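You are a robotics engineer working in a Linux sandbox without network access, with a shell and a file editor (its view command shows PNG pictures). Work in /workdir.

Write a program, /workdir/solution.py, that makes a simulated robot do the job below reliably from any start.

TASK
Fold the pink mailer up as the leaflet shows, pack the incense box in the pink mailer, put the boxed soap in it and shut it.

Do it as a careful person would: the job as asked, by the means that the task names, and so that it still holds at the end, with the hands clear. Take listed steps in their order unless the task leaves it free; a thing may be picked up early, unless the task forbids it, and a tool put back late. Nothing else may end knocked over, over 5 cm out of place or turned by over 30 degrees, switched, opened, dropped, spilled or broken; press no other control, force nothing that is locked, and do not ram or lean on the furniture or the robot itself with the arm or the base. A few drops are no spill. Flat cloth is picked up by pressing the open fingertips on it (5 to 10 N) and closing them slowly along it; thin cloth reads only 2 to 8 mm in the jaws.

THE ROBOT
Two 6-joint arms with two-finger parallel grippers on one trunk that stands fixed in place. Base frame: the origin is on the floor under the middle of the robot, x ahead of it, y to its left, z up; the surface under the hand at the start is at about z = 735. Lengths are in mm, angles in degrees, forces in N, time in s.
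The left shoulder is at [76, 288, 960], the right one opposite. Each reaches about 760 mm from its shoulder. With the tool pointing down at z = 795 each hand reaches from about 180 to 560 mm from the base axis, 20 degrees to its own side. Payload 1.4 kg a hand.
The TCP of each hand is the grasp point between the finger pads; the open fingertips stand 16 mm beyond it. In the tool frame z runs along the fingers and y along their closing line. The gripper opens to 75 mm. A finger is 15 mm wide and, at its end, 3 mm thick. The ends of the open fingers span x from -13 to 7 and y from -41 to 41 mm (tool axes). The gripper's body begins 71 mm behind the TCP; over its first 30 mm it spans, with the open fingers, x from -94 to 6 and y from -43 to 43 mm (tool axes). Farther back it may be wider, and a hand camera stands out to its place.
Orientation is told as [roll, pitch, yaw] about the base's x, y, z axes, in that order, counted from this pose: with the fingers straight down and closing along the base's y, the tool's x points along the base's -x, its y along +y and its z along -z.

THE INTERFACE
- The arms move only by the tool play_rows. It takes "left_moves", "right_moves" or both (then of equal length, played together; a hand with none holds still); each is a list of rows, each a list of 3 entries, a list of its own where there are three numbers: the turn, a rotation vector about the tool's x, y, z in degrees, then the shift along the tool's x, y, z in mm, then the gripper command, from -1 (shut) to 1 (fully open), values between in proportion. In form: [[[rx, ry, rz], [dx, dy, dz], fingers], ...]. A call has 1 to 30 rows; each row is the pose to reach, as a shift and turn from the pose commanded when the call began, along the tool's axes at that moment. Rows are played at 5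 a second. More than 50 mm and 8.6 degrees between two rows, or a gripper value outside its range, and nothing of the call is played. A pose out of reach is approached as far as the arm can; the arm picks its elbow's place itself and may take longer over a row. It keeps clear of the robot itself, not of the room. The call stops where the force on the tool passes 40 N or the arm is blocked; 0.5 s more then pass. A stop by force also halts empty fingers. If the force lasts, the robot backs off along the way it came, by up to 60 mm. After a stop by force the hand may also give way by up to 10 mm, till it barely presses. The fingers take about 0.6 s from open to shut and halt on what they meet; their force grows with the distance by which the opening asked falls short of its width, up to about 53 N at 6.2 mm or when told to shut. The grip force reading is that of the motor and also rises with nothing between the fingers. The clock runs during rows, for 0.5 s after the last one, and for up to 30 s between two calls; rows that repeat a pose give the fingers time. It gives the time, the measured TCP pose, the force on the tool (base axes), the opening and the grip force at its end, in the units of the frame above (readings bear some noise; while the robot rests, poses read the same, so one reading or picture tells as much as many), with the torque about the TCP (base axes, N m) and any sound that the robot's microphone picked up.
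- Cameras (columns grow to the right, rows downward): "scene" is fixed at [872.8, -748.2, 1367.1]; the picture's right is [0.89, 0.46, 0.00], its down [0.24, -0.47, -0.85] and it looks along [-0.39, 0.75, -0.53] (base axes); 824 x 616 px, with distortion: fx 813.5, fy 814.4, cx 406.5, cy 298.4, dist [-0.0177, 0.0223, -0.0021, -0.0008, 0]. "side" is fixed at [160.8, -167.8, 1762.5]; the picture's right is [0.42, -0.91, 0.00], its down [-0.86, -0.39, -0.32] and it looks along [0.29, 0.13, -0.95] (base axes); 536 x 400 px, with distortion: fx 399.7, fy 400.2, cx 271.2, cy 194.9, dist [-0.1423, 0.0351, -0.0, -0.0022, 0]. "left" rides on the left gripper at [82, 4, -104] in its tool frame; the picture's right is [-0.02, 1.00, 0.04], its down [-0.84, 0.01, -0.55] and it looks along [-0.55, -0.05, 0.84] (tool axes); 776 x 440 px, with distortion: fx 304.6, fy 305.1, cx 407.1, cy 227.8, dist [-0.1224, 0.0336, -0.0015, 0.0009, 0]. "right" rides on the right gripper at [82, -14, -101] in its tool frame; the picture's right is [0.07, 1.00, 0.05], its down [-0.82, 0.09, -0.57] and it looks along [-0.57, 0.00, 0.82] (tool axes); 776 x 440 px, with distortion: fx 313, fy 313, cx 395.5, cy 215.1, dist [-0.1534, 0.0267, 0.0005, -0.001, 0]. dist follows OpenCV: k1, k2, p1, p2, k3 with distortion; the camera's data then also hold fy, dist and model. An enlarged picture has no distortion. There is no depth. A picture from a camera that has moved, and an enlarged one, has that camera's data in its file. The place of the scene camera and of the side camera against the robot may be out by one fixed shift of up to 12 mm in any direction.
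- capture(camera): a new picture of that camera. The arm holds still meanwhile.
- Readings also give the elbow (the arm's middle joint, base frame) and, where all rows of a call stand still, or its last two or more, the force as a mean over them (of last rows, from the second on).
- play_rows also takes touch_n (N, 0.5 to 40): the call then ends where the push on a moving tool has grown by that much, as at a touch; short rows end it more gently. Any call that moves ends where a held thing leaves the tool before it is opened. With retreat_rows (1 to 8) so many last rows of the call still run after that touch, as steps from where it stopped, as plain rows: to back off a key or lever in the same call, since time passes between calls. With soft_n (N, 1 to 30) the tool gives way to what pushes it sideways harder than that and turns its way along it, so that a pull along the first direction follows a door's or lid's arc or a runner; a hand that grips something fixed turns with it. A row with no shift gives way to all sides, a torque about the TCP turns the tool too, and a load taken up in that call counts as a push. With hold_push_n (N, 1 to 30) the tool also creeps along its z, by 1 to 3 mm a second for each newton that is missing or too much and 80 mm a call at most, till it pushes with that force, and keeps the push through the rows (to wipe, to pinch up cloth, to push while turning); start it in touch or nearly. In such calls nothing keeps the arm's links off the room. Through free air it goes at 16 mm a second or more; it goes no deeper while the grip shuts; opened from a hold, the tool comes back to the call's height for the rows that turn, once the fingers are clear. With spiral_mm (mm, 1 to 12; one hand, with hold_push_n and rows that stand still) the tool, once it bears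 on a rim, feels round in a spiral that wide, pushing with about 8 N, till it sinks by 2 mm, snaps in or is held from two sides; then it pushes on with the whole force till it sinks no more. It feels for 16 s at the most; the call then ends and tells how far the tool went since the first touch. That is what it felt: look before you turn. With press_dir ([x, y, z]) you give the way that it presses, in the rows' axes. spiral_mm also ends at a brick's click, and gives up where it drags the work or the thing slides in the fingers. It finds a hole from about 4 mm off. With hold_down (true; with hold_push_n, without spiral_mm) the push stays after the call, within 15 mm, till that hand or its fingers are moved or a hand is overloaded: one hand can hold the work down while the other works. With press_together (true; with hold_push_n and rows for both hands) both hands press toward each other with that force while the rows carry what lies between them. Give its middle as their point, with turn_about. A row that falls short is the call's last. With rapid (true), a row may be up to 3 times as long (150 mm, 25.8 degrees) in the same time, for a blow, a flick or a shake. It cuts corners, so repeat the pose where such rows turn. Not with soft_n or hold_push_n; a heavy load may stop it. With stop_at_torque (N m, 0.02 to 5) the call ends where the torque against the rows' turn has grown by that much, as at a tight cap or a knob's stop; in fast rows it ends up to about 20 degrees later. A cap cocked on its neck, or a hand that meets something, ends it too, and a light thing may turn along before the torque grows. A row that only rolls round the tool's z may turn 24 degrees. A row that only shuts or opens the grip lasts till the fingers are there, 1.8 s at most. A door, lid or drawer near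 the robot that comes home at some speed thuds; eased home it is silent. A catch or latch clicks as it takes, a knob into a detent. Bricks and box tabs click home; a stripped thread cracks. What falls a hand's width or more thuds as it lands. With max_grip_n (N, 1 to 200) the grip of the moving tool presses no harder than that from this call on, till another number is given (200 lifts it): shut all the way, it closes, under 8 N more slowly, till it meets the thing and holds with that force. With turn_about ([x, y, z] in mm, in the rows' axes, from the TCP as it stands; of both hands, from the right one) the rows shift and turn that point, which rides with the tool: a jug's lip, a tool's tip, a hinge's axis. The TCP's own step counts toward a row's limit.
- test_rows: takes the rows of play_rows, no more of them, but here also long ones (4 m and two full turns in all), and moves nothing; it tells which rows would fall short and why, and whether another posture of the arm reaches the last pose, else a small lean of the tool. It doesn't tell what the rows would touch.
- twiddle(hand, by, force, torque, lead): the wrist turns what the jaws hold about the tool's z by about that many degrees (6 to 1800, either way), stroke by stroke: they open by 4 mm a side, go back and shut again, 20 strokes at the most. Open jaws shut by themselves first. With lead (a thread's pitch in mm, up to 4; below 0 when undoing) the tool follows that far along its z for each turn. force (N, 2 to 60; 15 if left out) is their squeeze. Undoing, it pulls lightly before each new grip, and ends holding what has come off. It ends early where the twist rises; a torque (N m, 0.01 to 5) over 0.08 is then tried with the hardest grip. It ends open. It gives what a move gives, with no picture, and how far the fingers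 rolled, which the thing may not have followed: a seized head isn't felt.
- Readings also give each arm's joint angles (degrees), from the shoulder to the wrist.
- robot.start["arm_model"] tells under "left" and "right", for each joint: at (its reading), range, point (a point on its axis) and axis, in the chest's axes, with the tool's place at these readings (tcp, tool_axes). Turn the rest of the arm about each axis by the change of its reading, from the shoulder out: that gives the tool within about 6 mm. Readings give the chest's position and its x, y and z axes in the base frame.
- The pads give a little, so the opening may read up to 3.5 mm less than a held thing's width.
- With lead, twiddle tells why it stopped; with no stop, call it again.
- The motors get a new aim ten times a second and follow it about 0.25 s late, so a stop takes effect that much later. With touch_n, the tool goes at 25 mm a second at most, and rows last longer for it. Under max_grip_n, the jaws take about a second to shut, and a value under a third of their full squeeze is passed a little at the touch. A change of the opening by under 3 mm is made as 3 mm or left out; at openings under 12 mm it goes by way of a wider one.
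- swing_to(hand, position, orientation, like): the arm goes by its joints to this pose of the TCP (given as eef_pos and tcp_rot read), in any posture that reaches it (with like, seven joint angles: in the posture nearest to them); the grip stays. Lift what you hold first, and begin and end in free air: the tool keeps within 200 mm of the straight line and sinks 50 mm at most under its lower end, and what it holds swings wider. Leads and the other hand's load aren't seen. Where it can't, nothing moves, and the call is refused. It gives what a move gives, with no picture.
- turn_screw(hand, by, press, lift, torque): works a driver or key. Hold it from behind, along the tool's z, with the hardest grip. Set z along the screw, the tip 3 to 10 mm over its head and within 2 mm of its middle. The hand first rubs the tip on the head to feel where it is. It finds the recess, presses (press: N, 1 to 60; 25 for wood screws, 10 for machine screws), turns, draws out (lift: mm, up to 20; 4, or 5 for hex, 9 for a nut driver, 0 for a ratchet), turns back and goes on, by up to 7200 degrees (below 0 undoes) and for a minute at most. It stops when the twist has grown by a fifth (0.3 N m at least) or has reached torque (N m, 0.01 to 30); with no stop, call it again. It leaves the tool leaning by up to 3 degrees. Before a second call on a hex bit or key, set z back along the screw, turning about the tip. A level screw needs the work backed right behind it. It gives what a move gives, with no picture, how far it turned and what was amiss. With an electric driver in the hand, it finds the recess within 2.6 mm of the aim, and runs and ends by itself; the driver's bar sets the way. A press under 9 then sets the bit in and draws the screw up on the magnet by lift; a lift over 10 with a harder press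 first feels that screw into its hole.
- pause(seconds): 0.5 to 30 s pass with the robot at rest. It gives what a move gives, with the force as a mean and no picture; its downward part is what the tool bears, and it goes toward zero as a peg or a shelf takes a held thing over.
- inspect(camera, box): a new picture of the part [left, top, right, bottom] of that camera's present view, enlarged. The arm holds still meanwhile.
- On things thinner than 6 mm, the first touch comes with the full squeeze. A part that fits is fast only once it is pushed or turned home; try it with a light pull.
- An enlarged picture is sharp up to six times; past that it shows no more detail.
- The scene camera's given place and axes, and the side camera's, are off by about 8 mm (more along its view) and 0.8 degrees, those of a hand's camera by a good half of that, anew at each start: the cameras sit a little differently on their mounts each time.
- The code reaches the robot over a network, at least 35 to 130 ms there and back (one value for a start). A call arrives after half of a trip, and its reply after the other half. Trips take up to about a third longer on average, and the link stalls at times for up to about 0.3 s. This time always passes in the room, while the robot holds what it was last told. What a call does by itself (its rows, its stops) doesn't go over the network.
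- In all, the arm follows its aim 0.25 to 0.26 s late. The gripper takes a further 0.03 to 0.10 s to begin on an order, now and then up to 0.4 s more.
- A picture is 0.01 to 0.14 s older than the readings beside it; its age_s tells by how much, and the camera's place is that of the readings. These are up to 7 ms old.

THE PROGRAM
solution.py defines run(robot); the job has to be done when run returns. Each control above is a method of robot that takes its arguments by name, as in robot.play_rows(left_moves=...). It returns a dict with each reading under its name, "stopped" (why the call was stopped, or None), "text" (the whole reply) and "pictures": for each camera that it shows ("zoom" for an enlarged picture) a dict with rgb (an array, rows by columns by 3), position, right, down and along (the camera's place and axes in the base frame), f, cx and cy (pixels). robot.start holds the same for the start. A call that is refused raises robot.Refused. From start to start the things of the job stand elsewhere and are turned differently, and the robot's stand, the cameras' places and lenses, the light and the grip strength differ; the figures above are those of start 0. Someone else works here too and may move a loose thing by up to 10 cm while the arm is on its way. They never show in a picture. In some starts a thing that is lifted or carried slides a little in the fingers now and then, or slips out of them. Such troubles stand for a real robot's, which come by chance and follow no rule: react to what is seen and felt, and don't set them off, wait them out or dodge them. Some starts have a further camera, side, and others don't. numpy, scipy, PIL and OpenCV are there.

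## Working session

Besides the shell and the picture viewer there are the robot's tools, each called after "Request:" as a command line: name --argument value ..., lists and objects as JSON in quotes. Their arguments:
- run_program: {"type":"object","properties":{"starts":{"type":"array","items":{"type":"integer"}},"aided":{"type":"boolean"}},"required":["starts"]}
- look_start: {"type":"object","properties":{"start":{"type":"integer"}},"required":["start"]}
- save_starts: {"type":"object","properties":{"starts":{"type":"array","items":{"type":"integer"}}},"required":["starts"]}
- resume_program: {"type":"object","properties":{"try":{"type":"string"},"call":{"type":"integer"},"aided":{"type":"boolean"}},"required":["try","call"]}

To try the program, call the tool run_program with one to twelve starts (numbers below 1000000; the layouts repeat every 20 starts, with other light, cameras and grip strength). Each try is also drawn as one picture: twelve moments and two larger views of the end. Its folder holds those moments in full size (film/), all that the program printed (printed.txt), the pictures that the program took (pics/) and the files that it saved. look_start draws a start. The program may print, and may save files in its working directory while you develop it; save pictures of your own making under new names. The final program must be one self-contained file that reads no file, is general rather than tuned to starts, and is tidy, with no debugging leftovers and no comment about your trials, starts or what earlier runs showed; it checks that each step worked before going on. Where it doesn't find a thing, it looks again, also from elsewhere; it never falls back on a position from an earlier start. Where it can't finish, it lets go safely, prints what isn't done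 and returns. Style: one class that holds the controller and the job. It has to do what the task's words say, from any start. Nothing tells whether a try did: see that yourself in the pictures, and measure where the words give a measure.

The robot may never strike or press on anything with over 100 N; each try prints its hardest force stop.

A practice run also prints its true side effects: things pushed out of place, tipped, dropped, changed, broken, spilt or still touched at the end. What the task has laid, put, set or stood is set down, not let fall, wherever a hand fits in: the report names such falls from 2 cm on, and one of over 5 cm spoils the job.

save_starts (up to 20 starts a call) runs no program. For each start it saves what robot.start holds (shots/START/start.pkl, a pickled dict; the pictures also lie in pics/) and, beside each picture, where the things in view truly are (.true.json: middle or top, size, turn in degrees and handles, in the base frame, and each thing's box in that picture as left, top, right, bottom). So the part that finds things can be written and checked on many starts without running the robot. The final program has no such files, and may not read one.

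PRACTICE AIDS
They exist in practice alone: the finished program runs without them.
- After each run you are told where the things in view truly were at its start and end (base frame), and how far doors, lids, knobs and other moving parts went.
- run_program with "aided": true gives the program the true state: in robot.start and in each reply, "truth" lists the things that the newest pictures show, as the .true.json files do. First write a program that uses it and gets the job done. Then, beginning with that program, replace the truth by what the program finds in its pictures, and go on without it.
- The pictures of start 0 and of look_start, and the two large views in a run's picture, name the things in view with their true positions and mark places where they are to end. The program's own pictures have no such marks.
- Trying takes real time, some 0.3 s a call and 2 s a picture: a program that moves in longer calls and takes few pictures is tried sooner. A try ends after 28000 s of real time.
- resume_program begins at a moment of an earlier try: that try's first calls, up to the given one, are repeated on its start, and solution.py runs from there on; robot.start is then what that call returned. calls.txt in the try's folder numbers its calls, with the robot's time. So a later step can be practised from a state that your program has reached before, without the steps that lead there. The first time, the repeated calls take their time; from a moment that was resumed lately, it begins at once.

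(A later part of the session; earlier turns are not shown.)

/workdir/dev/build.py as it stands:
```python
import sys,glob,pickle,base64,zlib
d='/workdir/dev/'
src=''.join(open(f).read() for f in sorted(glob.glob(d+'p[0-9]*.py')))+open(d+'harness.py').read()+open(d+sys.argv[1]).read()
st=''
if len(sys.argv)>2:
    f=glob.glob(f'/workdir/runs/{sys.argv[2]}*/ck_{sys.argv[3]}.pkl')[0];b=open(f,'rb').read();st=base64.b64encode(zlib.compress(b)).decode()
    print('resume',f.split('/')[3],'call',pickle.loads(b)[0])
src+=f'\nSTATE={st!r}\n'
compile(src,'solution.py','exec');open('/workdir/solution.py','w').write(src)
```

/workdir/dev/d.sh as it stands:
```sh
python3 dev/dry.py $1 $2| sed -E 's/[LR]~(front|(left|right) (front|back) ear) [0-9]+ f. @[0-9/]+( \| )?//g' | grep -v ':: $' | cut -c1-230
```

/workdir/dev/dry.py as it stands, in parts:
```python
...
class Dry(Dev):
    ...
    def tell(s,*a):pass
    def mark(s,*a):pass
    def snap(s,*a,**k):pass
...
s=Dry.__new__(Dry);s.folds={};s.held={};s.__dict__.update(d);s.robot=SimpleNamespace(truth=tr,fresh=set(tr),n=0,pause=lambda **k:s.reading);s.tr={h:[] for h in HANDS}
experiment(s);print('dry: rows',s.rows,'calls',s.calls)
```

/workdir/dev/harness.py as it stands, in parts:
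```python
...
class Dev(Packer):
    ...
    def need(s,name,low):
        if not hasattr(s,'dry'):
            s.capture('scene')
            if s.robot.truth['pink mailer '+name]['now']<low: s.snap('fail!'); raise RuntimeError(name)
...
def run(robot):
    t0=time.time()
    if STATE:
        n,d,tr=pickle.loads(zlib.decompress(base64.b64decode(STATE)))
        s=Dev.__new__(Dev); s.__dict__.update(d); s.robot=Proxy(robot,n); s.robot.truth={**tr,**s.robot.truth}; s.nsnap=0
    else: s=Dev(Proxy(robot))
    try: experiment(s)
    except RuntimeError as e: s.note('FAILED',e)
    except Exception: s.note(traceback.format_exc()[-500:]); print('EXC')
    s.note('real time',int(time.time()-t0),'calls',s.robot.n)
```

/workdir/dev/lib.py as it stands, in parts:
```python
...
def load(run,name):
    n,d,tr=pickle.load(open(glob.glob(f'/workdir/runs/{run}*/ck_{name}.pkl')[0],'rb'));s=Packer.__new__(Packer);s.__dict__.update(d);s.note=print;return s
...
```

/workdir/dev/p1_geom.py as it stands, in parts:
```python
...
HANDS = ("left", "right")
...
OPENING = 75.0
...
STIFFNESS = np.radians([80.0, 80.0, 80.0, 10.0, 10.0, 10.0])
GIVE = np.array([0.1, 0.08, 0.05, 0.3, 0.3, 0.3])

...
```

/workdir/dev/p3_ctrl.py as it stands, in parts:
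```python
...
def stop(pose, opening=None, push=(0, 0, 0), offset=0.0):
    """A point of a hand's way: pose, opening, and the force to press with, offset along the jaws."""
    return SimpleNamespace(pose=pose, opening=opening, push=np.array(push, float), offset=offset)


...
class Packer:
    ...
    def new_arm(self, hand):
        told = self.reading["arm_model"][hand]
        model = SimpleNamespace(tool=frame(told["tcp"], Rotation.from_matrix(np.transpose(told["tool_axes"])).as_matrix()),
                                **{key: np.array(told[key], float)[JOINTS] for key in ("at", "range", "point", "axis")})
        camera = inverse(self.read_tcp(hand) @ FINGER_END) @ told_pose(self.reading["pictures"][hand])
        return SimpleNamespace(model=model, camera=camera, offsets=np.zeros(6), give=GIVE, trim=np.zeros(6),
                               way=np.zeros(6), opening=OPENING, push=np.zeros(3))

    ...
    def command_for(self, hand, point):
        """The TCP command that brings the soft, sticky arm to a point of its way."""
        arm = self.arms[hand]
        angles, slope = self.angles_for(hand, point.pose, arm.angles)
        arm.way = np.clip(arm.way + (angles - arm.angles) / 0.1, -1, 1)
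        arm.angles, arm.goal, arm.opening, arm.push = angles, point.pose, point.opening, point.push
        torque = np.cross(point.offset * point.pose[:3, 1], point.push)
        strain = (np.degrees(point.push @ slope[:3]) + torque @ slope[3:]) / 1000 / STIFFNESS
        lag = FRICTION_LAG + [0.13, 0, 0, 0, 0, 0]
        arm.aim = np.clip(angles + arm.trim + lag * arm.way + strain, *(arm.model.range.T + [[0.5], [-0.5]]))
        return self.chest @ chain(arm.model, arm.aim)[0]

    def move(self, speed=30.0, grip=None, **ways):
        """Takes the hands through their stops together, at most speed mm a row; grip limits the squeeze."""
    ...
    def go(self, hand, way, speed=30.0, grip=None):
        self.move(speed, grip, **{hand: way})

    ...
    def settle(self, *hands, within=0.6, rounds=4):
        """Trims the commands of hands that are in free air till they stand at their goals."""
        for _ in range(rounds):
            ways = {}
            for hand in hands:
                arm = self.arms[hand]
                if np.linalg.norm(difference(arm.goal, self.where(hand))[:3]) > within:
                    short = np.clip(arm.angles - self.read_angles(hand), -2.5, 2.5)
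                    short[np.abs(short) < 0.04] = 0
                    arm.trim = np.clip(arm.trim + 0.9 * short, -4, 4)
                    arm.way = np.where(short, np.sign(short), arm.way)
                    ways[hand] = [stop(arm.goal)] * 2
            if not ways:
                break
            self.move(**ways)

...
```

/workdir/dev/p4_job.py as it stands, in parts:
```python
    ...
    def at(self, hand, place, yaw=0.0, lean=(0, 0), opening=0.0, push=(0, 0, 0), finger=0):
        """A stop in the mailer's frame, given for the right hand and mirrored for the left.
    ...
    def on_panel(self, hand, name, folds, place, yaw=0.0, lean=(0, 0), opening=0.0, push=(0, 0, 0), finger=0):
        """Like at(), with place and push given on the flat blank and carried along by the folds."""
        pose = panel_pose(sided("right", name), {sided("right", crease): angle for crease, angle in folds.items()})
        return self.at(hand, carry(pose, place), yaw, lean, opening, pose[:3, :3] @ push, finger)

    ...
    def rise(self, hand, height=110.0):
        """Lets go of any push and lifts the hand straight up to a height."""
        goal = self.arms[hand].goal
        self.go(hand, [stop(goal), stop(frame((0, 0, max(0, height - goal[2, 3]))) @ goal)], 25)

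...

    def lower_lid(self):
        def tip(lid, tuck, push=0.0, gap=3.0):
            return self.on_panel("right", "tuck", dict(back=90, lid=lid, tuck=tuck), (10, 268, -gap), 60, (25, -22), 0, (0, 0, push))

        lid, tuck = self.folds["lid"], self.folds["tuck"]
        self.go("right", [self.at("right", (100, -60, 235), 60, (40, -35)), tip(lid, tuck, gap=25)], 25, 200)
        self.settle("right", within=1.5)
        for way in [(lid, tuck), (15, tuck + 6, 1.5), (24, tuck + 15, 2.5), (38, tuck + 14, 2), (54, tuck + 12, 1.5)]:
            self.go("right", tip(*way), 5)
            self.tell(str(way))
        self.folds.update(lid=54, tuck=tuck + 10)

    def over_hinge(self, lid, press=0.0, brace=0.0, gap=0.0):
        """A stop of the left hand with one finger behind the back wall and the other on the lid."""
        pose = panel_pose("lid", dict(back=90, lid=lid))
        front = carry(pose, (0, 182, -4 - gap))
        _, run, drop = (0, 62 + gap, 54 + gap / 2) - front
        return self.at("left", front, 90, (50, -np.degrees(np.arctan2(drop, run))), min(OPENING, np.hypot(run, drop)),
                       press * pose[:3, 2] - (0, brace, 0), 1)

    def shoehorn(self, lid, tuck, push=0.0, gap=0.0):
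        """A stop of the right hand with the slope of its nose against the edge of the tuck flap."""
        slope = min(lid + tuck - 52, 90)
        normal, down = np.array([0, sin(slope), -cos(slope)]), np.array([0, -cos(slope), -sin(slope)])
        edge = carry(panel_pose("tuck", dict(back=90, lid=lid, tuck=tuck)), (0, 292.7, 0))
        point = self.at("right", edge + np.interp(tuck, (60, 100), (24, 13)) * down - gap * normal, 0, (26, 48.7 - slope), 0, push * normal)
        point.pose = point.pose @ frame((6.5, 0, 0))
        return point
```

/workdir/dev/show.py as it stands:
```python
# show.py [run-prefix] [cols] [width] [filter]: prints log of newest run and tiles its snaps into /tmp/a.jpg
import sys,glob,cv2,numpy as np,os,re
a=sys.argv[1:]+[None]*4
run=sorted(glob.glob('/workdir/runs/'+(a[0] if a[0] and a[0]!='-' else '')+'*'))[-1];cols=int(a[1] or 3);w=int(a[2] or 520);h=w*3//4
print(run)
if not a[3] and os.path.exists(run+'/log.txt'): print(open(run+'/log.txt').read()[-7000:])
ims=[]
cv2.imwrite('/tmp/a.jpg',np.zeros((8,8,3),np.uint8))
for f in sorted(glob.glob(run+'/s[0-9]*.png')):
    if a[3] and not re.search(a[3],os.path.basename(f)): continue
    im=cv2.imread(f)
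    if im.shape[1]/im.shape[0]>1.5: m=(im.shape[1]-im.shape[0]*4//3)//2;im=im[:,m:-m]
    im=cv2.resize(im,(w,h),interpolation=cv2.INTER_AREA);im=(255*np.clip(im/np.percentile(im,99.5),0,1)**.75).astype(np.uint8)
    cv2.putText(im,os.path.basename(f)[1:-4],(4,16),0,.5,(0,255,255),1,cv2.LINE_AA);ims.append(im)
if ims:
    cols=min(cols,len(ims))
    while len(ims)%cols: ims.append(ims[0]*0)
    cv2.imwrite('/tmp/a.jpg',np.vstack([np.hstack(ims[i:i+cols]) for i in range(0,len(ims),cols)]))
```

```bash
cd /workdir; python3 dev/show.py - 5 320
```

```text
/workdir/runs/058_start14
pinched [433, 3, 745] y-71 t0 F:90 B:89 lid:6 Lfe:90? Lbe:90 Lo:90 Lt:83 Li:96 Lw:86 Rfe:90? Rbe:90? Ro:90? Rt:85 Ri:94 Rw:84 | L -2.8,65.9,35.3 e 0.2,-1.1,-2.7 F 1,1,-0 w0.0 g45 | R 47.8,45.3,202.5 e -0.2,-0.3,-1.4 F 0,2,1 w2.1 g36
twisted [433, 3, 750] y-71 t5 lid:9 tuck:82 | L -2.9,67.5,36.0 e 0.1,0.5,-2.0 F -0,1,0 w0.0 g45 | R 47.8,28.4,178.4 e -0.2,-0.4,-2.1 F 0,-1,2 w2.1 g36
tuck [435, 4, 745] y-71 t0 lid:7 tuck:46 | L -191.4,59.0,109.4 e -1.4,-1.0,-0.6 F -1,2,-0 w0.0 g45 | R 119.2,-21.3,226.6 e 1.2,-0.0,-0.0 F 0,0,-0 w30.2 g0
== mark tuck call 548 t 844.2
(np.float64(5.49154944952763), 45) | R 9.1,27.1,200.9 e -0.9,0.3,-1.2 F -1,3,0 w0.0 g46
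(15, 51, 1.5) B:91 lid:16 tuck:47 | R 10.3,3.2,190.3 e 0.3,0.6,-1.9 F -0,2,2 w0.0 g46
(24, 60, 2.5) [434, 3, 745] y-71 t0 lid:24 tuck:58 | R 11.0,-16.9,176.4 e 1.0,1.4,-0.8 F -1,3,2 w0.0 g46
(38, 59, 2) lid:34 tuck:61 Rw:87 | R 11.0,-36.2,158.4 e 1.0,7.0,2.8 F -1,2,3 w0.0 g46
(54, 57, 1.5) lid:51 Lw:88 Rw:88 | R 11.2,-57.8,128.4 e 1.2,6.8,3.4 F -0,-1,2 w0.0 g46
low
== mark low call 558 t 858.1
over [435, 4, 745] y-71 t0 lid:52 tuck:55 | L 0.1,40.2,77.6 e 0.1,2.0,-1.9 F 1,2,1 w69.3 g0
horn [417, -2, 745] y-70 t0 lid:44 | R -0.4,-120.5,125.5 e -0.7,-0.8,-0.8 F -0,1,0 w0.0 g46
== mark horn call 568 t 871.4
t42 [419, 0, 745] y-70 t0 tuck:62 | L -1.5,37.0,74.0 e -1.5,-1.6,-5.9 F -1,-2,0 w69.3 g0 | R -0.3,-116.8,117.2 e -0.7,-5.2,-0.2 F 1,-2,2 w0.0 g46
t55 [422, 0, 745] y-70 t0 lid:47 tuck:72 | R -1.4,-108.4,98.5 e -1.1,-2.8,-1.5 F -1,-0,1 w0.0 g46
t70 [431, 3, 745] y-68 t0 lid:48 tuck:81 | L -0.5,35.4,79.5 e -0.5,-3.1,-0.4 F -1,-0,1 w69.5 g1 | R 0.1,-89.8,82.9 e 1.1,3.2,-1.8 F 0,-1,0 w0.0 g46
t85 [432, 3, 745] y-68 t0 tuck:92 | R -0.9,-76.1,73.3 e 0.8,1.4,-1.5 F 0,-2,0 w0.0 g45
t100 lid:48 tuck:104 | L -0.0,36.3,80.5 e -0.0,-2.3,0.7 F -0,1,2 w69.5 g1 | R -0.4,-62.7,67.6 e 1.5,1.2,-2.0 F 1,-3,2 w0.0 g46
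t112 [435, 5, 745] y-68 t0 F:91 lid:46 tuck:111 | L -0.3,38.7,82.5 e -0.3,0.2,2.6 F -1,-3,3 w69.5 g0 | R -3.2,-53.4,67.1 e -1.3,-0.2,2.1 F 2,-4,2 w0.0 g46
half
== mark half call 577 t 880.0
l60 | L 1.9,48.0,83.3 e 1.9,12.1,6.7 F 1,6,4 w69.3 g0
l70 | L 4.1,55.7,83.9 e 4.1,22.4,11.8 F -0,5,4 w69.3 g0
== mark in call 582 t 882.7
free [429, -19, 745] y-48 t0 lid:45 tuck:63 | L 2.7,42.9,78.4 e 2.7,9.7,6.3 F 0,1,2 w69.3 g0 | R 148.9,-91.3,94.0 e -1.1,-1.3,-1.0 F -1,-2,-0 w0.0 g46
l80 [421, -22, 745] y-47 t0 lid:58 | L 2.3,34.8,72.0 e 2.3,3.4,4.8 F 2,3,4 w66.6 g1
l88 lid:74 | L 3.5,32.1,67.2 e 3.5,1.5,4.2 F -1,0,6 w66.6 g1
l90 lid:86 tuck:58 | L 0.0,34.1,59.9 e 0.0,3.6,-2.1 F -1,-0,10 w66.6 g1
l90 tuck:54 | L -0.5,34.2,58.0 e -0.5,3.7,-4.0 F -1,2,17 w66.8 g2
pressed
up [420, -23, 745] y-47 t0 lid:53 | L 1.6,30.9,149.3 e 1.6,0.4,-0.7 F -1,-1,-2 w66.4 g0
end! F:91 B:91 lid:53 tuck:54 Lfe:90? Lbe:90? Lo:90 Lt:83 Li:96 Lw:88 Rfe:90? Rbe:90? Ro:90 Rt:85 Ri:94 Rw:88
real time 163 calls 593
```

View /tmp/a.jpg

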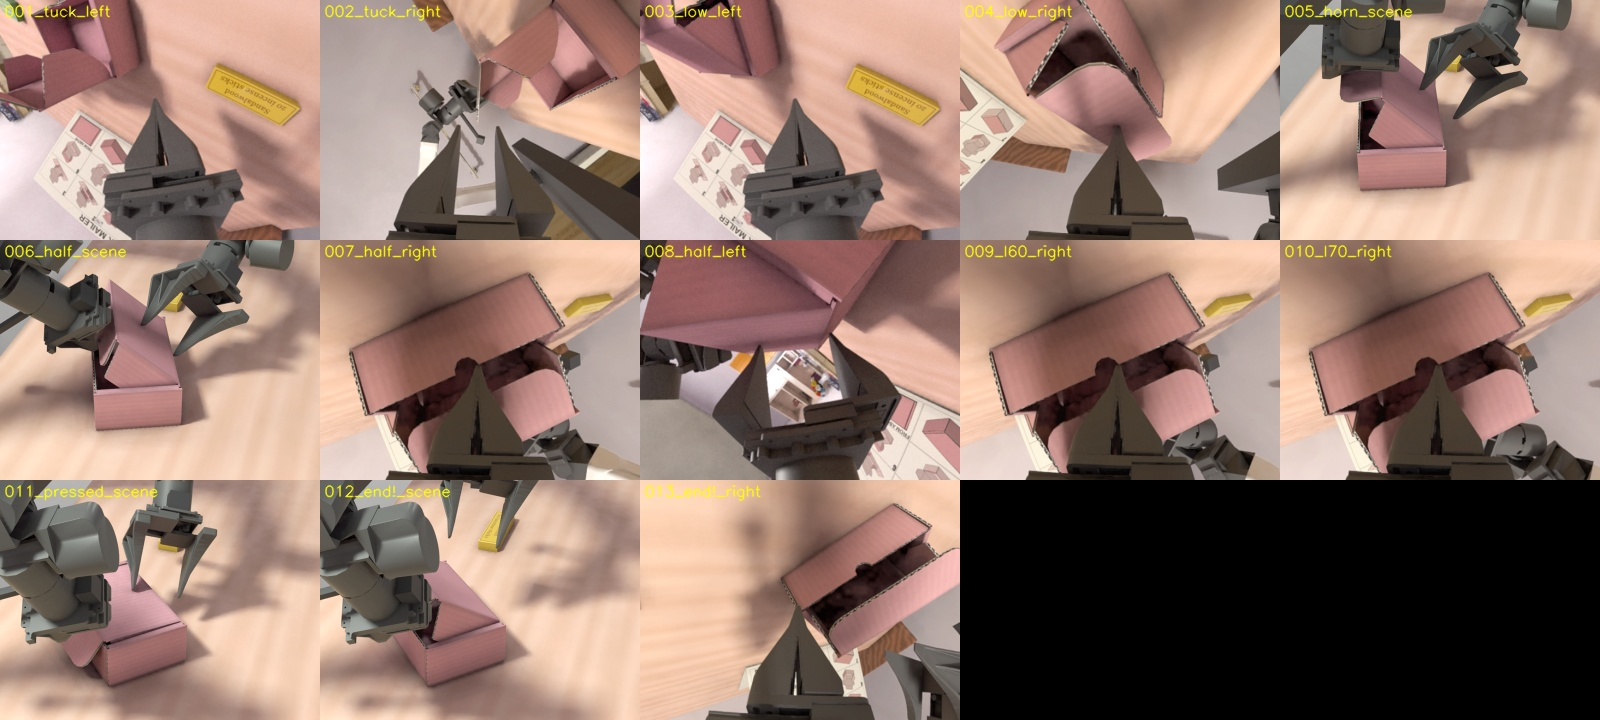

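```bash
cd /workdir; python3 - <<'EOF'
s=open('/workdir/dev/p3_ctrl.py').read()
s=s.replace("""way=np.zeros(6), opening=OPENING, push=np.zeros(3))""","""effort=np.zeros(6), way=np.zeros(6), opening=OPENING)""")
s=s.replace("""        arm.angles, arm.goal, arm.opening, arm.push = angles, point.pose, point.opening, point.push
""","""        arm.angles, arm.goal, arm.opening, arm.push, arm.offset = angles, point.pose, point.opening, point.push, point.offset
        arm.effort = arm.effort * point.push.any()
""")
s=s.replace("angles + arm.trim + lag","angles + arm.trim + arm.effort + lag")
s=s.replace('''        """Trims the commands of hands that are in free air till they stand at their goals."""''','''        """Trims the commands till the hands stand at their goals; a pushing hand's trim lasts as long as its push."""''')
s=s.replace("""                    arm.trim = np.clip(arm.trim + 0.9 * short, -4, 4)
""","""                    if arm.push.any():
                        arm.effort = np.clip(arm.effort + 0.9 * short, -MOST_EFFORT, MOST_EFFORT)
                    else:
                        arm.trim = np.clip(arm.trim + 0.9 * short, -4, 4)
""").replace("ways[hand] = [stop(arm.goal)] * 2","ways[hand] = [stop(arm.goal, None, arm.push, arm.offset)] * 2")
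open('/workdir/dev/p3_ctrl.py','w').write(s)
s=open('/workdir/dev/p1_geom.py').read()
s=s.replace("GIVE = np","MOST_EFFORT = np.array([1.5, 2.0, 2.0, 5.0, 5.0, 2.0])\nGIVE = np",1)
open('/workdir/dev/p1_geom.py','w').write(s)
s=open('/workdir/dev/harness.py').read()
s=s.replace("    try: experiment(s)","    for a in s.arms.values(): a.__dict__.setdefault('effort',np.zeros(6)); a.__dict__.setdefault('offset',0)\n    try: experiment(s)")
open('/workdir/dev/harness.py','w').write(s)
s=open('/workdir/dev/dry.py').read()
s=s.replace("experiment(s);","for a in s.arms.values(): a.__dict__.setdefault('effort',np.zeros(6))\nexperiment(s);")
open('/workdir/dev/dry.py','w').write(s)
EOF
cat > dev/e.py <<'EOF'
def experiment(s):
    for t,f in [(42,0),(55,1.5),(70,3),(85,3.3),(100,3.3)]:
        p=s.shoehorn(52,t,f); s.move(4,right=p,left=s.over_hinge(52,1+f,max(0,p.push@s.mailer[:3,1]-3))); s.tell('t%d'%t)
    s.settle(*HANDS,within=1,rounds=2); s.tell('settled')
    s.go('right',s.shoehorn(52,114,3.3),4); s.settle(*HANDS,within=1,rounds=2)
    s.snap('half',('scene','right')); s.mark('half'); s.need('tuck flap',102)
    for l in (60,70):
        s.go('left',s.over_hinge(l,5,1),3); s.settle(*HANDS,within=1,rounds=2); s.snap('l%d'%l,('right',))
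    s.mark('in'); s.need('lid',64)
    s.go('right',[s.shoehorn(52,112),s.shoehorn(52,112,gap=12),s.at("right",(150,-90,95),0,(26,-20))],10); s.tell('free')
    for l,f in ((80,4),(88,5),(90,10),(90,18)):
        s.go('left',s.over_hinge(l,f),3); s.tell('l%d'%l)
    s.robot.pause(seconds=4); s.snap('pressed')
    s.rise('left',150); s.tell('up'); s.robot.pause(seconds=10); s.snap('end!',('scene','right'))
EOF
python3 dev/build.py e.py 058 horn; sh dev/d.sh | sed -E 's/(L~(back|lid)|R~(tuck|lid)) [0-9] (f.) @[0-9/]+( \| )?//g' | grep -v ':: $'
```

```text
resume 058_start14 call 568
experiment:1122 :: arms 21 f-/f- @0/1
experiment:1122 :: arms 21 f-/f- @0/1 | 
dry: rows 67 calls 14
```

Request:
resume_program --try "058_start14" --call 568 --aided true

```text
start 14: the program ran to its end; ended at 891 s after 23 calls; force stops 0; side effects: mailer lid is still touched; mailer flap is still touched; picture: runs/059_start14/film.png
truly, at the start (base frame, mm): pink mailer middle [419.0, -46.0, 745.0], turned -113.0 degrees; incense box middle [421.0, 310.0, 753.0], turned -90.0 degrees; pink mailer inside top [422.0, -47.0, 747.0], turned -113.0 degrees; boxed soap middle [439.0, -341.0, 754.0], turned -99.0 degrees; pink mailer left front ear middle [383.0, 96.0, 745.0], turned to -0.0 degrees (shut 90.0, open 0.0); pink mailer front wall middle [336.0, -10.0, 745.0], turned to 0.0 degrees (shut 90.0, open 0.0); pink mailer left outer wall middle [468.0, 69.0, 745.0], turned to -0.0 degrees (shut 90.0, open 0.0); pink mailer left wall top middle [482.0, 101.0, 745.0], turned to 0.0 degrees (shut 90.0, open 0.0); pink mailer left inner wall middle [496.0, 133.0, 745.0], turned to 0.0 degrees (shut 90.0, open 0.0); pink mailer right front ear middle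 [291.0, -117.0, 745.0], turned to -0.0 degrees (shut 90.0, open 0.0); pink mailer left back ear middle [547.0, 26.0, 745.0], turned to 0.0 degrees (shut 90.0, open 0.0); pink mailer back wall middle [502.0, -82.0, 745.0], turned to -0.0 degrees (shut 90.0, open 0.0); pink mailer right outer wall middle [369.0, -160.0, 745.0], turned to -0.0 degrees (shut 90.0, open 0.0); pressing board middle [466.0, 69.0, 638.0], turned -89.0 degrees; pink mailer right wall top middle [355.0, -192.0, 745.0], turned to 0.0 degrees (shut 90.0, open 0.0); pink mailer right back ear middle [454.0, -188.0, 745.0], turned to 0.0 degrees (shut 90.0, open 0.0)
truly, at the end (base frame, mm): pink mailer middle [423.0, -1.0, 745.0], turned -67.0 degrees; incense box middle [431.0, 297.0, 753.0], turned -92.0 degrees; pink mailer inside top [427.0, 1.0, 747.0], turned -67.0 degrees; boxed soap middle [439.0, -341.0, 754.0], turned -99.0 degrees; pink mailer front wall middle [369.0, -24.0, 776.0], turned to 90.1 degrees (shut 90.0, open 0.0); pink mailer tuck flap middle [389.0, -16.0, 849.0], turned to 120.9 degrees (shut 90.0, open 0.0); pink mailer lid middle [434.0, 4.0, 843.0], turned to 51.6 degrees (shut 90.0, open 0.0); pink mailer back wall middle [477.0, 22.0, 777.0], turned to 91.2 degrees (shut 90.0, open 0.0); pink mailer left lid wing middle [388.0, 74.0, 825.0], turned to 88.1 degrees (shut 90.0, open 0.0); pink mailer right lid wing middle [453.0, -78.0, 825.0], turned to 88.1 degrees (shut 90.0, open 0.0); pink mailer left wall top middle [387.0, 82.0, 809.0], turned to 83.3 degrees (shut 90.0, open 0.0); pink mailer left inner wall middle [389.0, 78.0, 778.0], turned to 96.0 degrees (shut 90.0, open 0.0); pink mailer right wall top middle [459.0, -84.0, 808.0], turned to 85.2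 degrees (shut 90.0, open 0.0); pink mailer right inner wall middle [457.0, -80.0, 778.0], turned to 94.1 degrees (shut 90.0, open 0.0); pink mailer left outer wall middle [386.0, 85.0, 777.0], turned to 89.6 degrees (shut 90.0, open 0.0); pink mailer right outer wall middle [460.0, -87.0, 777.0], turned to 89.6 degrees (shut 90.0, open 0.0)
truly, parts that move: pink mailer left front ear turns from 90 (shut) to 0 (open) degrees: -0 at the start, -0 to 89.5 on the way, 89.5 at the end; pink mailer front wall turns from 90 (shut) to 0 (open) degrees: 0 at the start, 0 to 90.1 on the way, 90.1 at the end; pink mailer left outer wall turns from 90 (shut) to 0 (open) degrees: -0 at the start, -0 to 89.6 on the way, 89.6 at the end; pink mailer left wall top turns from 90 (shut) to 0 (open) degrees: 0 at the start, 0 to 83.3 on the way, 83.3 at the end; pink mailer left inner wall turns from 90 (shut) to 0 (open) degrees: 0 at the start, 0 to 96 on the way, 96 at the end; pink mailer right front ear turns from 90 (shut) to 0 (open) degrees: -0 at the start, -0 to -0 on the way, -0 at the end; pink mailer left back ear turns from 90 (shut) to 0 (open) degrees: 0 at the start, 0 to 89.5 on the way, 89.5 at the end; pink mailer back wall turns from 90 (shut) to 0 (open) degrees: -0 at the start, -0 to 91.2 on the way, 91.2 at the end
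```

```bash
cd /workdir; python3 dev/show.py - 4 380
```

```text
/workdir/runs/059_start14
t42 [421, 0, 745] y-70 t0 F:90 B:91 lid:44 tuck:60 Lfe:90? Lbe:90 Lo:90 Lt:83 Li:96 Lw:88 Rfe:90? Rbe:90? Ro:90? Rt:85 Ri:94 Rw:88 | L -1.4,37.4,75.8 e -1.4,-1.2,-4.0 F -1,-1,0 w69.3 g0 | R -0.6,-115.6,118.5 e -1.0,-4.0,1.1 F 0,-2,1 w0.0 g46
t55 [422, 1, 745] y-70 t0 lid:47 tuck:71 | L -1.1,36.8,73.6 e -1.1,-1.8,-6.3 F 1,2,1 w69.3 g0 | R -1.4,-109.1,98.2 e -1.1,-3.5,-1.7 F -1,-0,1 w0.0 g46
t70 [426, 1, 745] y-69 t0 lid:48 tuck:83 | R -0.1,-93.4,81.9 e 0.9,-0.4,-2.8 F -0,-1,-0 w0.0 g46
t85 tuck:95 | R -1.6,-79.1,71.3 e 0.0,-1.7,-3.5 F -0,-4,0 w0.0 g46
t100 tuck:110 | R -2.0,-64.8,66.6 e -0.1,-0.9,-3.1 F -1,-1,-1 w0.0 g46
settled [427, 1, 745] y-68 t0 lid:46 tuck:111 | L -1.0,38.7,77.6 e -1.0,0.1,-2.3 F -1,2,1 w69.3 g0 | R -0.2,-61.3,70.9 e 1.7,2.6,1.2 F 0,-3,1 w0.0 g46
half [429, 1, 745] y-68 t0 tuck:123 | R -2.4,-48.7,66.5 e -0.5,2.6,2.1 F -0,-2,-0 w0.0 g46
== mark half call 580 t 884.0
l60 [425, 0, 745] y-68 t0 lid:48 | L 1.2,37.2,78.7 e 1.2,1.3,2.1 F 0,4,4 w69.3 g0 | R -1.4,-52.7,63.2 e 0.5,-1.4,-1.2 F -1,-1,-2 w0.0 g46
l70 [423, -1, 745] y-67 t0 lid:52 tuck:121 | L 1.9,37.2,77.3 e 1.9,3.9,5.2 F -1,6,8 w69.3 g0 | R -0.4,-58.3,59.0 e 1.5,-7.0,-5.4 F 2,-8,0 w0.0 g46
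== mark in call 589 t 890.6
fail! F:90 B:91 lid:52 tuck:121 Lfe:90? Lbe:90? Lo:90 Lt:83 Li:96 Lw:88 Rfe:90? Rbe:90? Ro:90 Rt:85 Ri:94 Rw:88
FAILED lid
real time 41 calls 591
```

View /tmp/a.jpg

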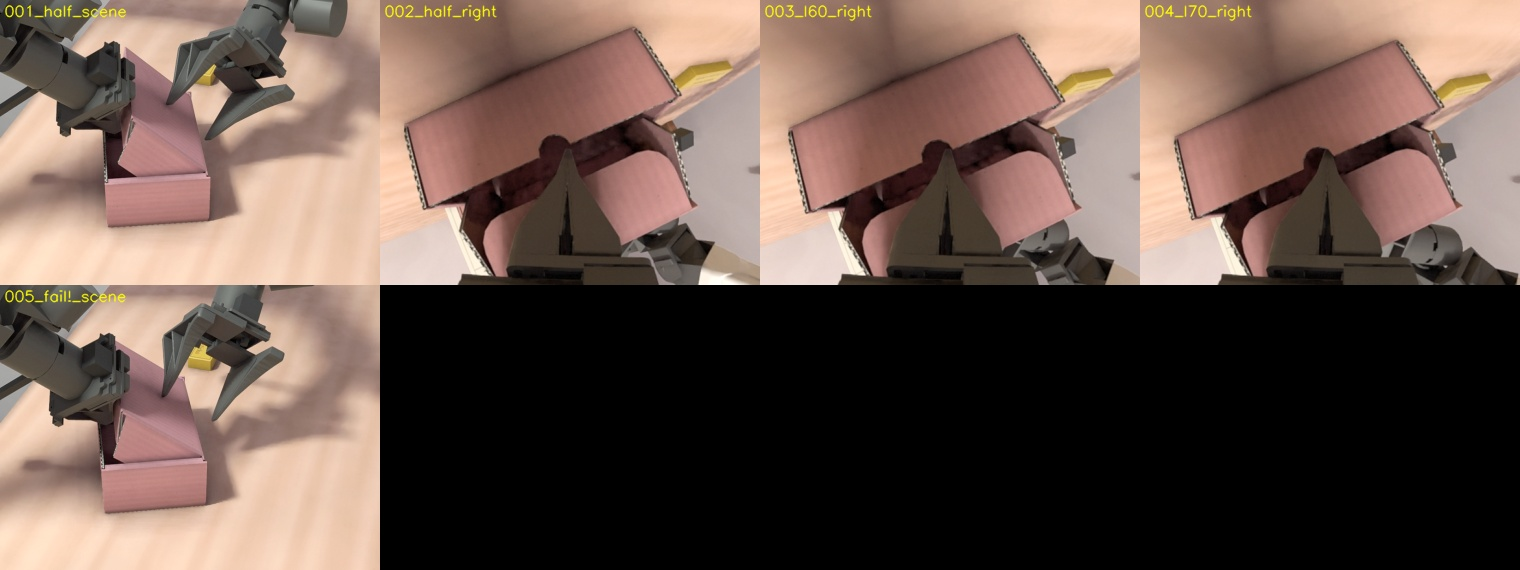

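```bash
cd /workdir
python3 - <<'EOF'
s=open('/workdir/dev/p4_job.py').read()
a=s.index("    def lower_lid(");b=s.index("    def over_hinge(");c=s.index("    def shoehorn(")
s=s[:a]+s[b:c]+'''    def on_tuck(self, lid, tuck, push=0.0, drag=0.0, gap=2.5):
        return self.on_panel("right", "tuck", dict(back=90, lid=lid, tuck=tuck), (4, 276, -gap), 80, (25, -24), 0, (0, drag, push))

    def lower_lid(self):
        lid, tuck = self.folds["lid"], self.folds["tuck"]
        self.go("right", [self.at("right", (100, -60, 235), 80, (40, -35)), self.on_tuck(lid, tuck, gap=25)], 25, 200)
        self.settle("right", within=1.5)
        for way in [(lid, tuck), (15, tuck + 5, 1.3), (24, tuck + 18, 2.3), (37, tuck + 22, 2.3), (50, tuck + 24, 2.3)]:
            self.go("right", self.on_tuck(*way), 5)
            self.tell(str(way))

    def tuck_in(self):
        self.go("left", [self.at("left", (150, 60, 150), 70, (45, 20), 75), self.over_hinge(50, gap=30), self.over_hinge(50, gap=8)], 25, 200)
        self.settle("left", within=1)
        self.go("left", [self.over_hinge(50, 0.5)] * 3, 4)
        self.tell("over")
        for tuck in (85, 100):
            self.move(4, right=self.on_tuck(50, tuck, 3.6), left=self.over_hinge(50, 0.5, 1.3))
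            self.tell("t%d" % tuck)
        self.settle(*HANDS, within=1, rounds=2)
        self.tell("settled")
        for lid in (53, 60, 67):
            self.move(3, right=self.on_tuck(lid, 112, 3.6, 0.5), left=self.over_hinge(lid, 1.5, 1.3))
            self.settle(*HANDS, within=1, rounds=2)
            self.snap("l%d" % lid, ("right",))
'''
open('/workdir/dev/p4_job.py','w').write(s)
EOF
cat > dev/e.py <<'EOF'
def experiment(s):
    s.lower_lid(); s.mark('low'); s.tuck_in(); s.snap('in')
    s.mark('in'); s.need('lid',62); s.need('tuck flap',100)
    s.move(3,right=s.on_tuck(67,100,gap=6),left=s.over_hinge(72,4)); s.tell('free')
    s.go('right',[s.on_tuck(67,100,gap=18),s.at("right",(150,-90,95),40,(26,-20))],15)
    for l,f in ((80,4),(88,5),(90,10),(90,18)):
        s.go('left',s.over_hinge(l,f),3); s.tell('l%d'%l)
    s.robot.pause(seconds=4); s.snap('pressed')
    s.rise('left',150); s.tell('up'); s.robot.pause(seconds=10); s.snap('end!',('scene','right'))
EOF
python3 dev/build.py e.py 058 tuck; sh dev/d.sh | sed -E 's/(L~(back|lid)|R~(tuck|lid)) [0-9] (f.) @[0-9/]+( \| )?//g' | grep -E 'arms|shelf|ik'
```

```text
resume 058_start14 call 548
tuck_in:1039<experiment:1121 :: R~lid 10 f- @0/1 | arms 22 f-/f+ @0/1 | 
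```

Request:
resume_program --try "058_start14" --call 548 --aided true

```text
start 14: the program ran to its end; ended at 904 s after 40 calls; force stops 0; side effects: none; picture: runs/060_start14/film.png
truly, at the start (base frame, mm): pink mailer middle [419.0, -46.0, 745.0], turned -113.0 degrees; incense box middle [421.0, 310.0, 753.0], turned -90.0 degrees; pink mailer inside top [422.0, -47.0, 747.0], turned -113.0 degrees; boxed soap middle [439.0, -341.0, 754.0], turned -99.0 degrees; pink mailer left front ear middle [383.0, 96.0, 745.0], turned to -0.0 degrees (shut 90.0, open 0.0); pink mailer front wall middle [336.0, -10.0, 745.0], turned to 0.0 degrees (shut 90.0, open 0.0); pink mailer left outer wall middle [468.0, 69.0, 745.0], turned to -0.0 degrees (shut 90.0, open 0.0); pink mailer left wall top middle [482.0, 101.0, 745.0], turned to 0.0 degrees (shut 90.0, open 0.0); pink mailer left inner wall middle [496.0, 133.0, 745.0], turned to 0.0 degrees (shut 90.0, open 0.0); pink mailer right front ear middle [291.0, -117.0, 745.0], turned to -0.0 degrees (shut 90.0, open 0.0); pink mailer left back ear middle [547.0, 26.0, 745.0], turned to 0.0 degrees (shut 90.0, open 0.0); pink mailer back wall middle [502.0, -82.0, 745.0], turned to -0.0 degrees (shut 90.0, open 0.0); pink mailer right outer wall middle [369.0, -160.0, 745.0], turned to -0.0 degrees (shut 90.0, open 0.0); pressing board middle [466.0, 69.0, 638.0], turned -89.0 degrees; pink mailer right wall top middle [355.0, -192.0, 745.0], turned to 0.0 degrees (shut 90.0, open 0.0); pink mailer right back ear middle [454.0, -188.0, 745.0], turned to 0.0 degrees (shut 90.0, open 0.0)
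truly, at the end (base frame, mm): pink mailer middle [430.0, 5.0, 745.0], turned -69.0 degrees; incense box middle [431.0, 297.0, 753.0], turned -92.0 degrees; pink mailer inside top [433.0, 6.0, 747.0], turned -69.0 degrees; boxed soap middle [439.0, -341.0, 754.0], turned -99.0 degrees; pink mailer lid middle [430.0, 5.0, 806.0], turned to 91.1 degrees (shut 90.0, open 0.0); pink mailer right wall top middle [462.0, -79.0, 808.0], turned to 85.2 degrees (shut 90.0, open 0.0); pink mailer back wall middle [484.0, 26.0, 777.0], turned to 91.2 degrees (shut 90.0, open 0.0); pink mailer left wall top middle [397.0, 89.0, 809.0], turned to 83.3 degrees (shut 90.0, open 0.0); pink mailer right outer wall middle [463.0, -82.0, 777.0], turned to 89.6 degrees (shut 90.0, open 0.0); pink mailer right lid wing middle [460.0, -72.0, 782.0], turned to 89.1 degrees (shut 90.0, open 0.0); pink mailer right inner wall middle [461.0, -76.0, 778.0], turned to 94.1 degrees (shut 90.0, open 0.0); pink mailer left lid wing middle [401.0, 82.0, 782.0], turned to 89.1 degrees (shut 90.0, open 0.0); pink mailer left inner wall middle [399.0, 86.0, 778.0], turned to 96.0 degrees (shut 90.0, open 0.0); pink mailer left outer wall middle [396.0, 92.0, 777.0], turned to 89.6 degrees (shut 90.0, open 0.0); pink mailer tuck flap middle [377.0, -15.0, 775.0], turned to 88.5 degrees (shut 90.0, open 0.0); pink mailer front wall middle [374.0, -16.0, 776.0], turned to 89.2 degrees (shut 90.0, open 0.0)
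truly, parts that move: pink mailer left front ear turns from 90 (shut) to 0 (open) degrees: -0 at the start, -0 to 89.5 on the way, 89.5 at the end; pink mailer front wall turns from 90 (shut) to 0 (open) degrees: 0 at the start, 0 to 90.1 on the way, 89.2 at the end; pink mailer left outer wall turns from 90 (shut) to 0 (open) degrees: -0 at the start, -0 to 89.6 on the way, 89.6 at the end; pink mailer left wall top turns from 90 (shut) to 0 (open) degrees: 0 at the start, 0 to 83.3 on the way, 83.3 at the end; pink mailer left inner wall turns from 90 (shut) to 0 (open) degrees: 0 at the start, 0 to 96 on the way, 96 at the end; pink mailer right front ear turns from 90 (shut) to 0 (open) degrees: -0 at the start, -0 to 89.5 on the way, 89.5 at the end; pink mailer left back ear turns from 90 (shut) to 0 (open) degrees: 0 at the start, 0 to 89.5 on the way, 89.5 at the end; pink mailer back wall turns from 90 (shut) to 0 (open) degrees: -0 at the start, -0 to 91.2 on the way, 91.2 at the end
```

```bash
cd /workdir; python3 dev/show.py - 4 380
```

```text
/workdir/runs/060_start14
(np.float64(5.49154944952763), 45) [435, 4, 745] y-71 t0 F:90 B:89 lid:7 tuck:46 Lfe:90 Lbe:90? Lo:90 Lt:83 Li:96 Lw:86 Rfe:90? Rbe:90? Ro:90? Rt:85 Ri:94 Rw:84 | L -191.1,59.0,109.0 e -1.1,-1.0,-1.0 F -0,1,-0 w0.0 g45 | R 3.2,19.1,206.0 e -0.8,-1.2,-0.8 F 0,1,0 w0.0 g46
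(15, 50, 1.3) B:91 lid:15 tuck:50 | R 5.1,-6.7,194.1 e 1.1,-2.1,-1.4 F 0,-0,0 w0.0 g46
(24, 63, 2.3) lid:23 tuck:62 | R 5.1,-26.9,174.6 e 1.1,-0.3,-0.8 F -1,1,2 w0.0 g46
(37, 67, 2.3) lid:34 tuck:68 Rw:87 | R 5.3,-45.0,153.5 e 1.3,4.1,2.9 F -0,1,2 w0.0 g46
(50, 69, 2.3) lid:48 tuck:69 Lw:88 Rw:88 | R 5.4,-62.2,125.6 e 1.4,3.0,2.8 F 0,0,2 w0.0 g46
== mark low call 554 t 856.2
over [438, 5, 745] y-71 t0 lid:49 tuck:65 | L -0.3,42.7,83.6 e -0.3,3.4,3.0 F 0,1,1 w71.6 g0
t85 lid:52 tuck:78 | L -0.3,41.8,82.1 e -0.3,2.5,1.4 F -0,-2,-0 w71.6 g1 | R 6.1,-59.4,112.2 e 2.1,0.1,-1.2 F -0,-3,3 w0.0 g46
t100 [439, 6, 745] y-71 t0 tuck:92 | R 5.8,-51.7,107.3 e 1.8,0.3,0.9 F -0,-4,2 w0.0 g46
settled tuck:95 | L 0.4,42.1,80.9 e 0.4,2.8,0.3 F -0,0,0 w71.6 g1 | R 4.6,-51.0,106.3 e 0.6,1.0,0.0 F 1,-3,2 w0.0 g46
l53 [435, 6, 745] y-71 t0 tuck:110 | L 0.0,38.4,78.1 e 0.0,0.2,-1.4 F 0,2,-0 w69.1 g2 | R 3.5,-46.6,97.4 e -0.5,0.1,0.6 F 0,-3,1 w0.0 g46
l60 [433, 6, 745] y-69 t0 lid:57 tuck:114 | L -0.5,34.5,77.2 e -0.5,-1.4,0.5 F 1,2,1 w68.9 g1 | R 3.6,-50.1,83.5 e -0.4,-0.3,-0.1 F 0,-2,0 w0.0 g46
l67 lid:64 tuck:113 | L -0.0,31.2,74.0 e -0.0,-2.8,0.5 F 0,1,1 w68.9 g1 | R 2.8,-51.1,70.2 e -1.2,0.2,-0.0 F 1,-2,-1 w0.0 g46
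in
== mark in call 574 t 877.9
free [430, 5, 745] y-69 t0 lid:77 tuck:100 | L -3.2,28.9,62.8 e -3.2,-3.9,-8.4 F 1,3,2 w68.9 g0 | R 3.9,-64.6,71.1 e -0.1,-1.8,-1.7 F 0,0,0 w0.0 g46
l80 lid:83 tuck:96 | L -2.2,27.1,60.8 e -2.2,-4.3,-6.4 F -0,1,3 w65.9 g0 | R 148.6,-90.9,95.0 e -1.4,-0.9,-0.0 F 0,-1,-1 w0.0 g46
l88 lid:91 tuck:88 Lw:89 Rw:89 | L -3.4,25.2,56.0 e -3.4,-5.4,-7.0 F 1,1,5 w66.1 g1
l90 | L -4.0,24.8,54.7 e -4.0,-5.7,-7.3 F -1,2,11 w66.1 g2
l90 | L -5.7,23.9,52.7 e -5.7,-6.6,-9.3 F 1,0,17 w66.4 g3
pressed
up | L 1.2,29.4,150.9 e 1.2,-1.1,0.9 F -1,-1,-0 w65.9 g0
end! F:89 B:91 lid:91 tuck:88 Lfe:90? Lbe:90? Lo:90 Lt:83 Li:96 Lw:89 Rfe:90? Rbe:90? Ro:90 Rt:85 Ri:94 Rw:89
real time 105 calls 588
```

View /tmp/a.jpg

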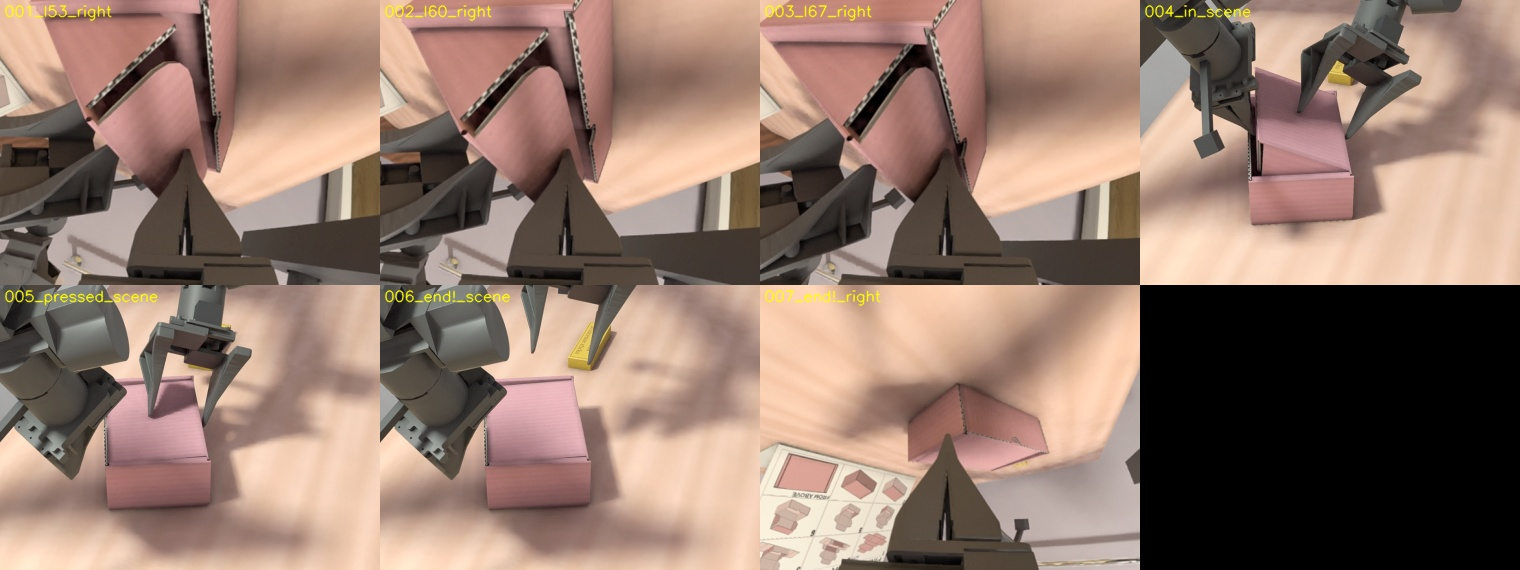

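```bash
cd /workdir; cp dev/e.py dev/e_close.py; mkdir -p dev/bak && cp dev/p*.py dev/bak/; ls shots shots/3 shots/3/pics; python3 - <<'EOF'
import json,glob,pickle
for k in range(20):
    T={}
    for f in glob.glob(f'/workdir/shots/{k}/pics/*.true.json'):
        j=json.load(open(f)); j=j if isinstance(j,list) else j.get('things',j)
        for t in j: T[t['name']]=t
    if k==0: print(T['incense box'],T['boxed soap'],[n for n in T if 'mailer' not in n])
    print(k,len(glob.glob(f'/workdir/shots/{k}/pics/*.png')),*['%s %s y%d'%(n[:6],[int(v) for v in T[n]['centre'][:2]],T[n].get('yaw',0)) for n in sorted(T) if (n=='pink mailer' or 'mailer' not in n) and 'centre' in T[n] and 'board' not in n],sep=' | ')
EOF
```

```text
shots:
0
1
10
11
12
13
14
15
16
17
18
19
2
3
4
5
6
7
8
9

shots/3:
pics
start.pkl

shots/3/pics:
000_left.json
000_left.png
000_left.true.json
000_right.json
000_right.png
000_right.true.json
000_scene.json
000_scene.png
000_scene.true.json
000_side.json
000_side.png
000_side.true.json
{'name': 'incense box', 'centre': [442.0, 280.0, 744.0], 'size': [120.0, 36.0, 18.0], 'yaw': -87.0, 'tilt': 0, 'foot_top_z': [735.0, 753.0], 'box': [523, 214, 629, 250]} {'name': 'boxed soap', 'centre': [454.0, -330.0, 745.0], 'size': [72.0, 46.0, 20.0], 'yaw': -90.0, 'tilt': 0, 'foot_top_z': [735.0, 755.0], 'box': [94, 222, 161, 256]} ['incense box', 'boxed soap', 'pressing board']
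0 | 4 | boxed  [454, -330] y-90 | incens [442, 280] y-87 | pink m [446, -60] y-57
1 | 4 | boxed  [437, -365] y-70 | incens [417, 238] y-85 | pink m [478, -154] y17
2 | 4 | boxed  [430, -348] y-135 | incens [482, 290] y-96 | pink m [379, -27] y-107
3 | 4 | boxed  [486, -333] y-78 | incens [416, 264] y-84 | pink m [442, -45] y-100
4 | 4 | boxed  [431, -298] y-89 | incens [484, 341] y-95 | pink m [447, 0] y-72
5 | 4 | boxed  [347, -376] y-104 | incens [369, 258] y-89 | pink m [347, -70] y-97
6 | 4 | boxed  [381, -328] y-95 | incens [369, 328] y-90 | pink m [389, 15] y-160
7 | 4 | boxed  [391, -290] y-99 | incens [346, 380] y-84 | pink m [368, 136] y-54
8 | 4 | boxed  [401, -228] y-91 | incens [346, 387] y-84 | pink m [336, 33] y-122
9 | 4 | boxed  [444, -208] y-87 | incens [455, 391] y-89 | pink m [397, 51] y-83
10 | 4 | boxed  [488, -352] y-84 | incens [471, 269] y-86 | pink m [425, -64] y-93 | teal p [528, 40] y0
11 | 4 | boxed  [520, -335] y-106 | incens [446, 297] y-85 | pink m [444, -37] y-83 | teal p [508, 82] y0
12 | 4 | boxed  [402, -235] y-83 | incens [367, 382] y-84 | pink m [365, 64] y-103
13 | 4 | boxed  [364, -317] y-99 | incens [353, 299] y-86 | pink m [342, -26] y-52
14 | 4 | boxed  [439, -341] y-99 | incens [421, 310] y-90 | pink m [419, -46] y-113
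15 | 4 | boxed  [421, -314] y-93 | incens [421, 304] y-88 | pink m [411, 16] y-57
16 | 4 | boxed  [373, -213] y-108 | incens [335, 395] y-86 | pink m [362, 60] y-120
17 | 4 | boxed  [463, -330] y-112 | incens [439, 284] y-85 | pink m [416, 29] y-66
18 | 4 | boxed  [388, -256] y-45 | incens [391, 364] y-91 | pink m [413, 149] y-179
19 | 4 | boxed  [402, -364] y-55 | incens [345, 297] y-84 | pink m [342, -27] y-64
```

```bash
cd /workdir; python3 - <<'EOF'
import cv2,numpy as np
ims=[]
for k in range(20):
    im=cv2.imread(f'/workdir/shots/{k}/pics/000_scene.png');im=cv2.resize(im,(380,285),interpolation=cv2.INTER_AREA);cv2.putText(im,str(k),(4,18),0,.6,(0,255,255),2);ims.append(im)
cv2.imwrite('/tmp/a.jpg',np.vstack([np.hstack(ims[i:i+5]) for i in range(0,20,5)]))
EOF
```

```text
(no output)
```

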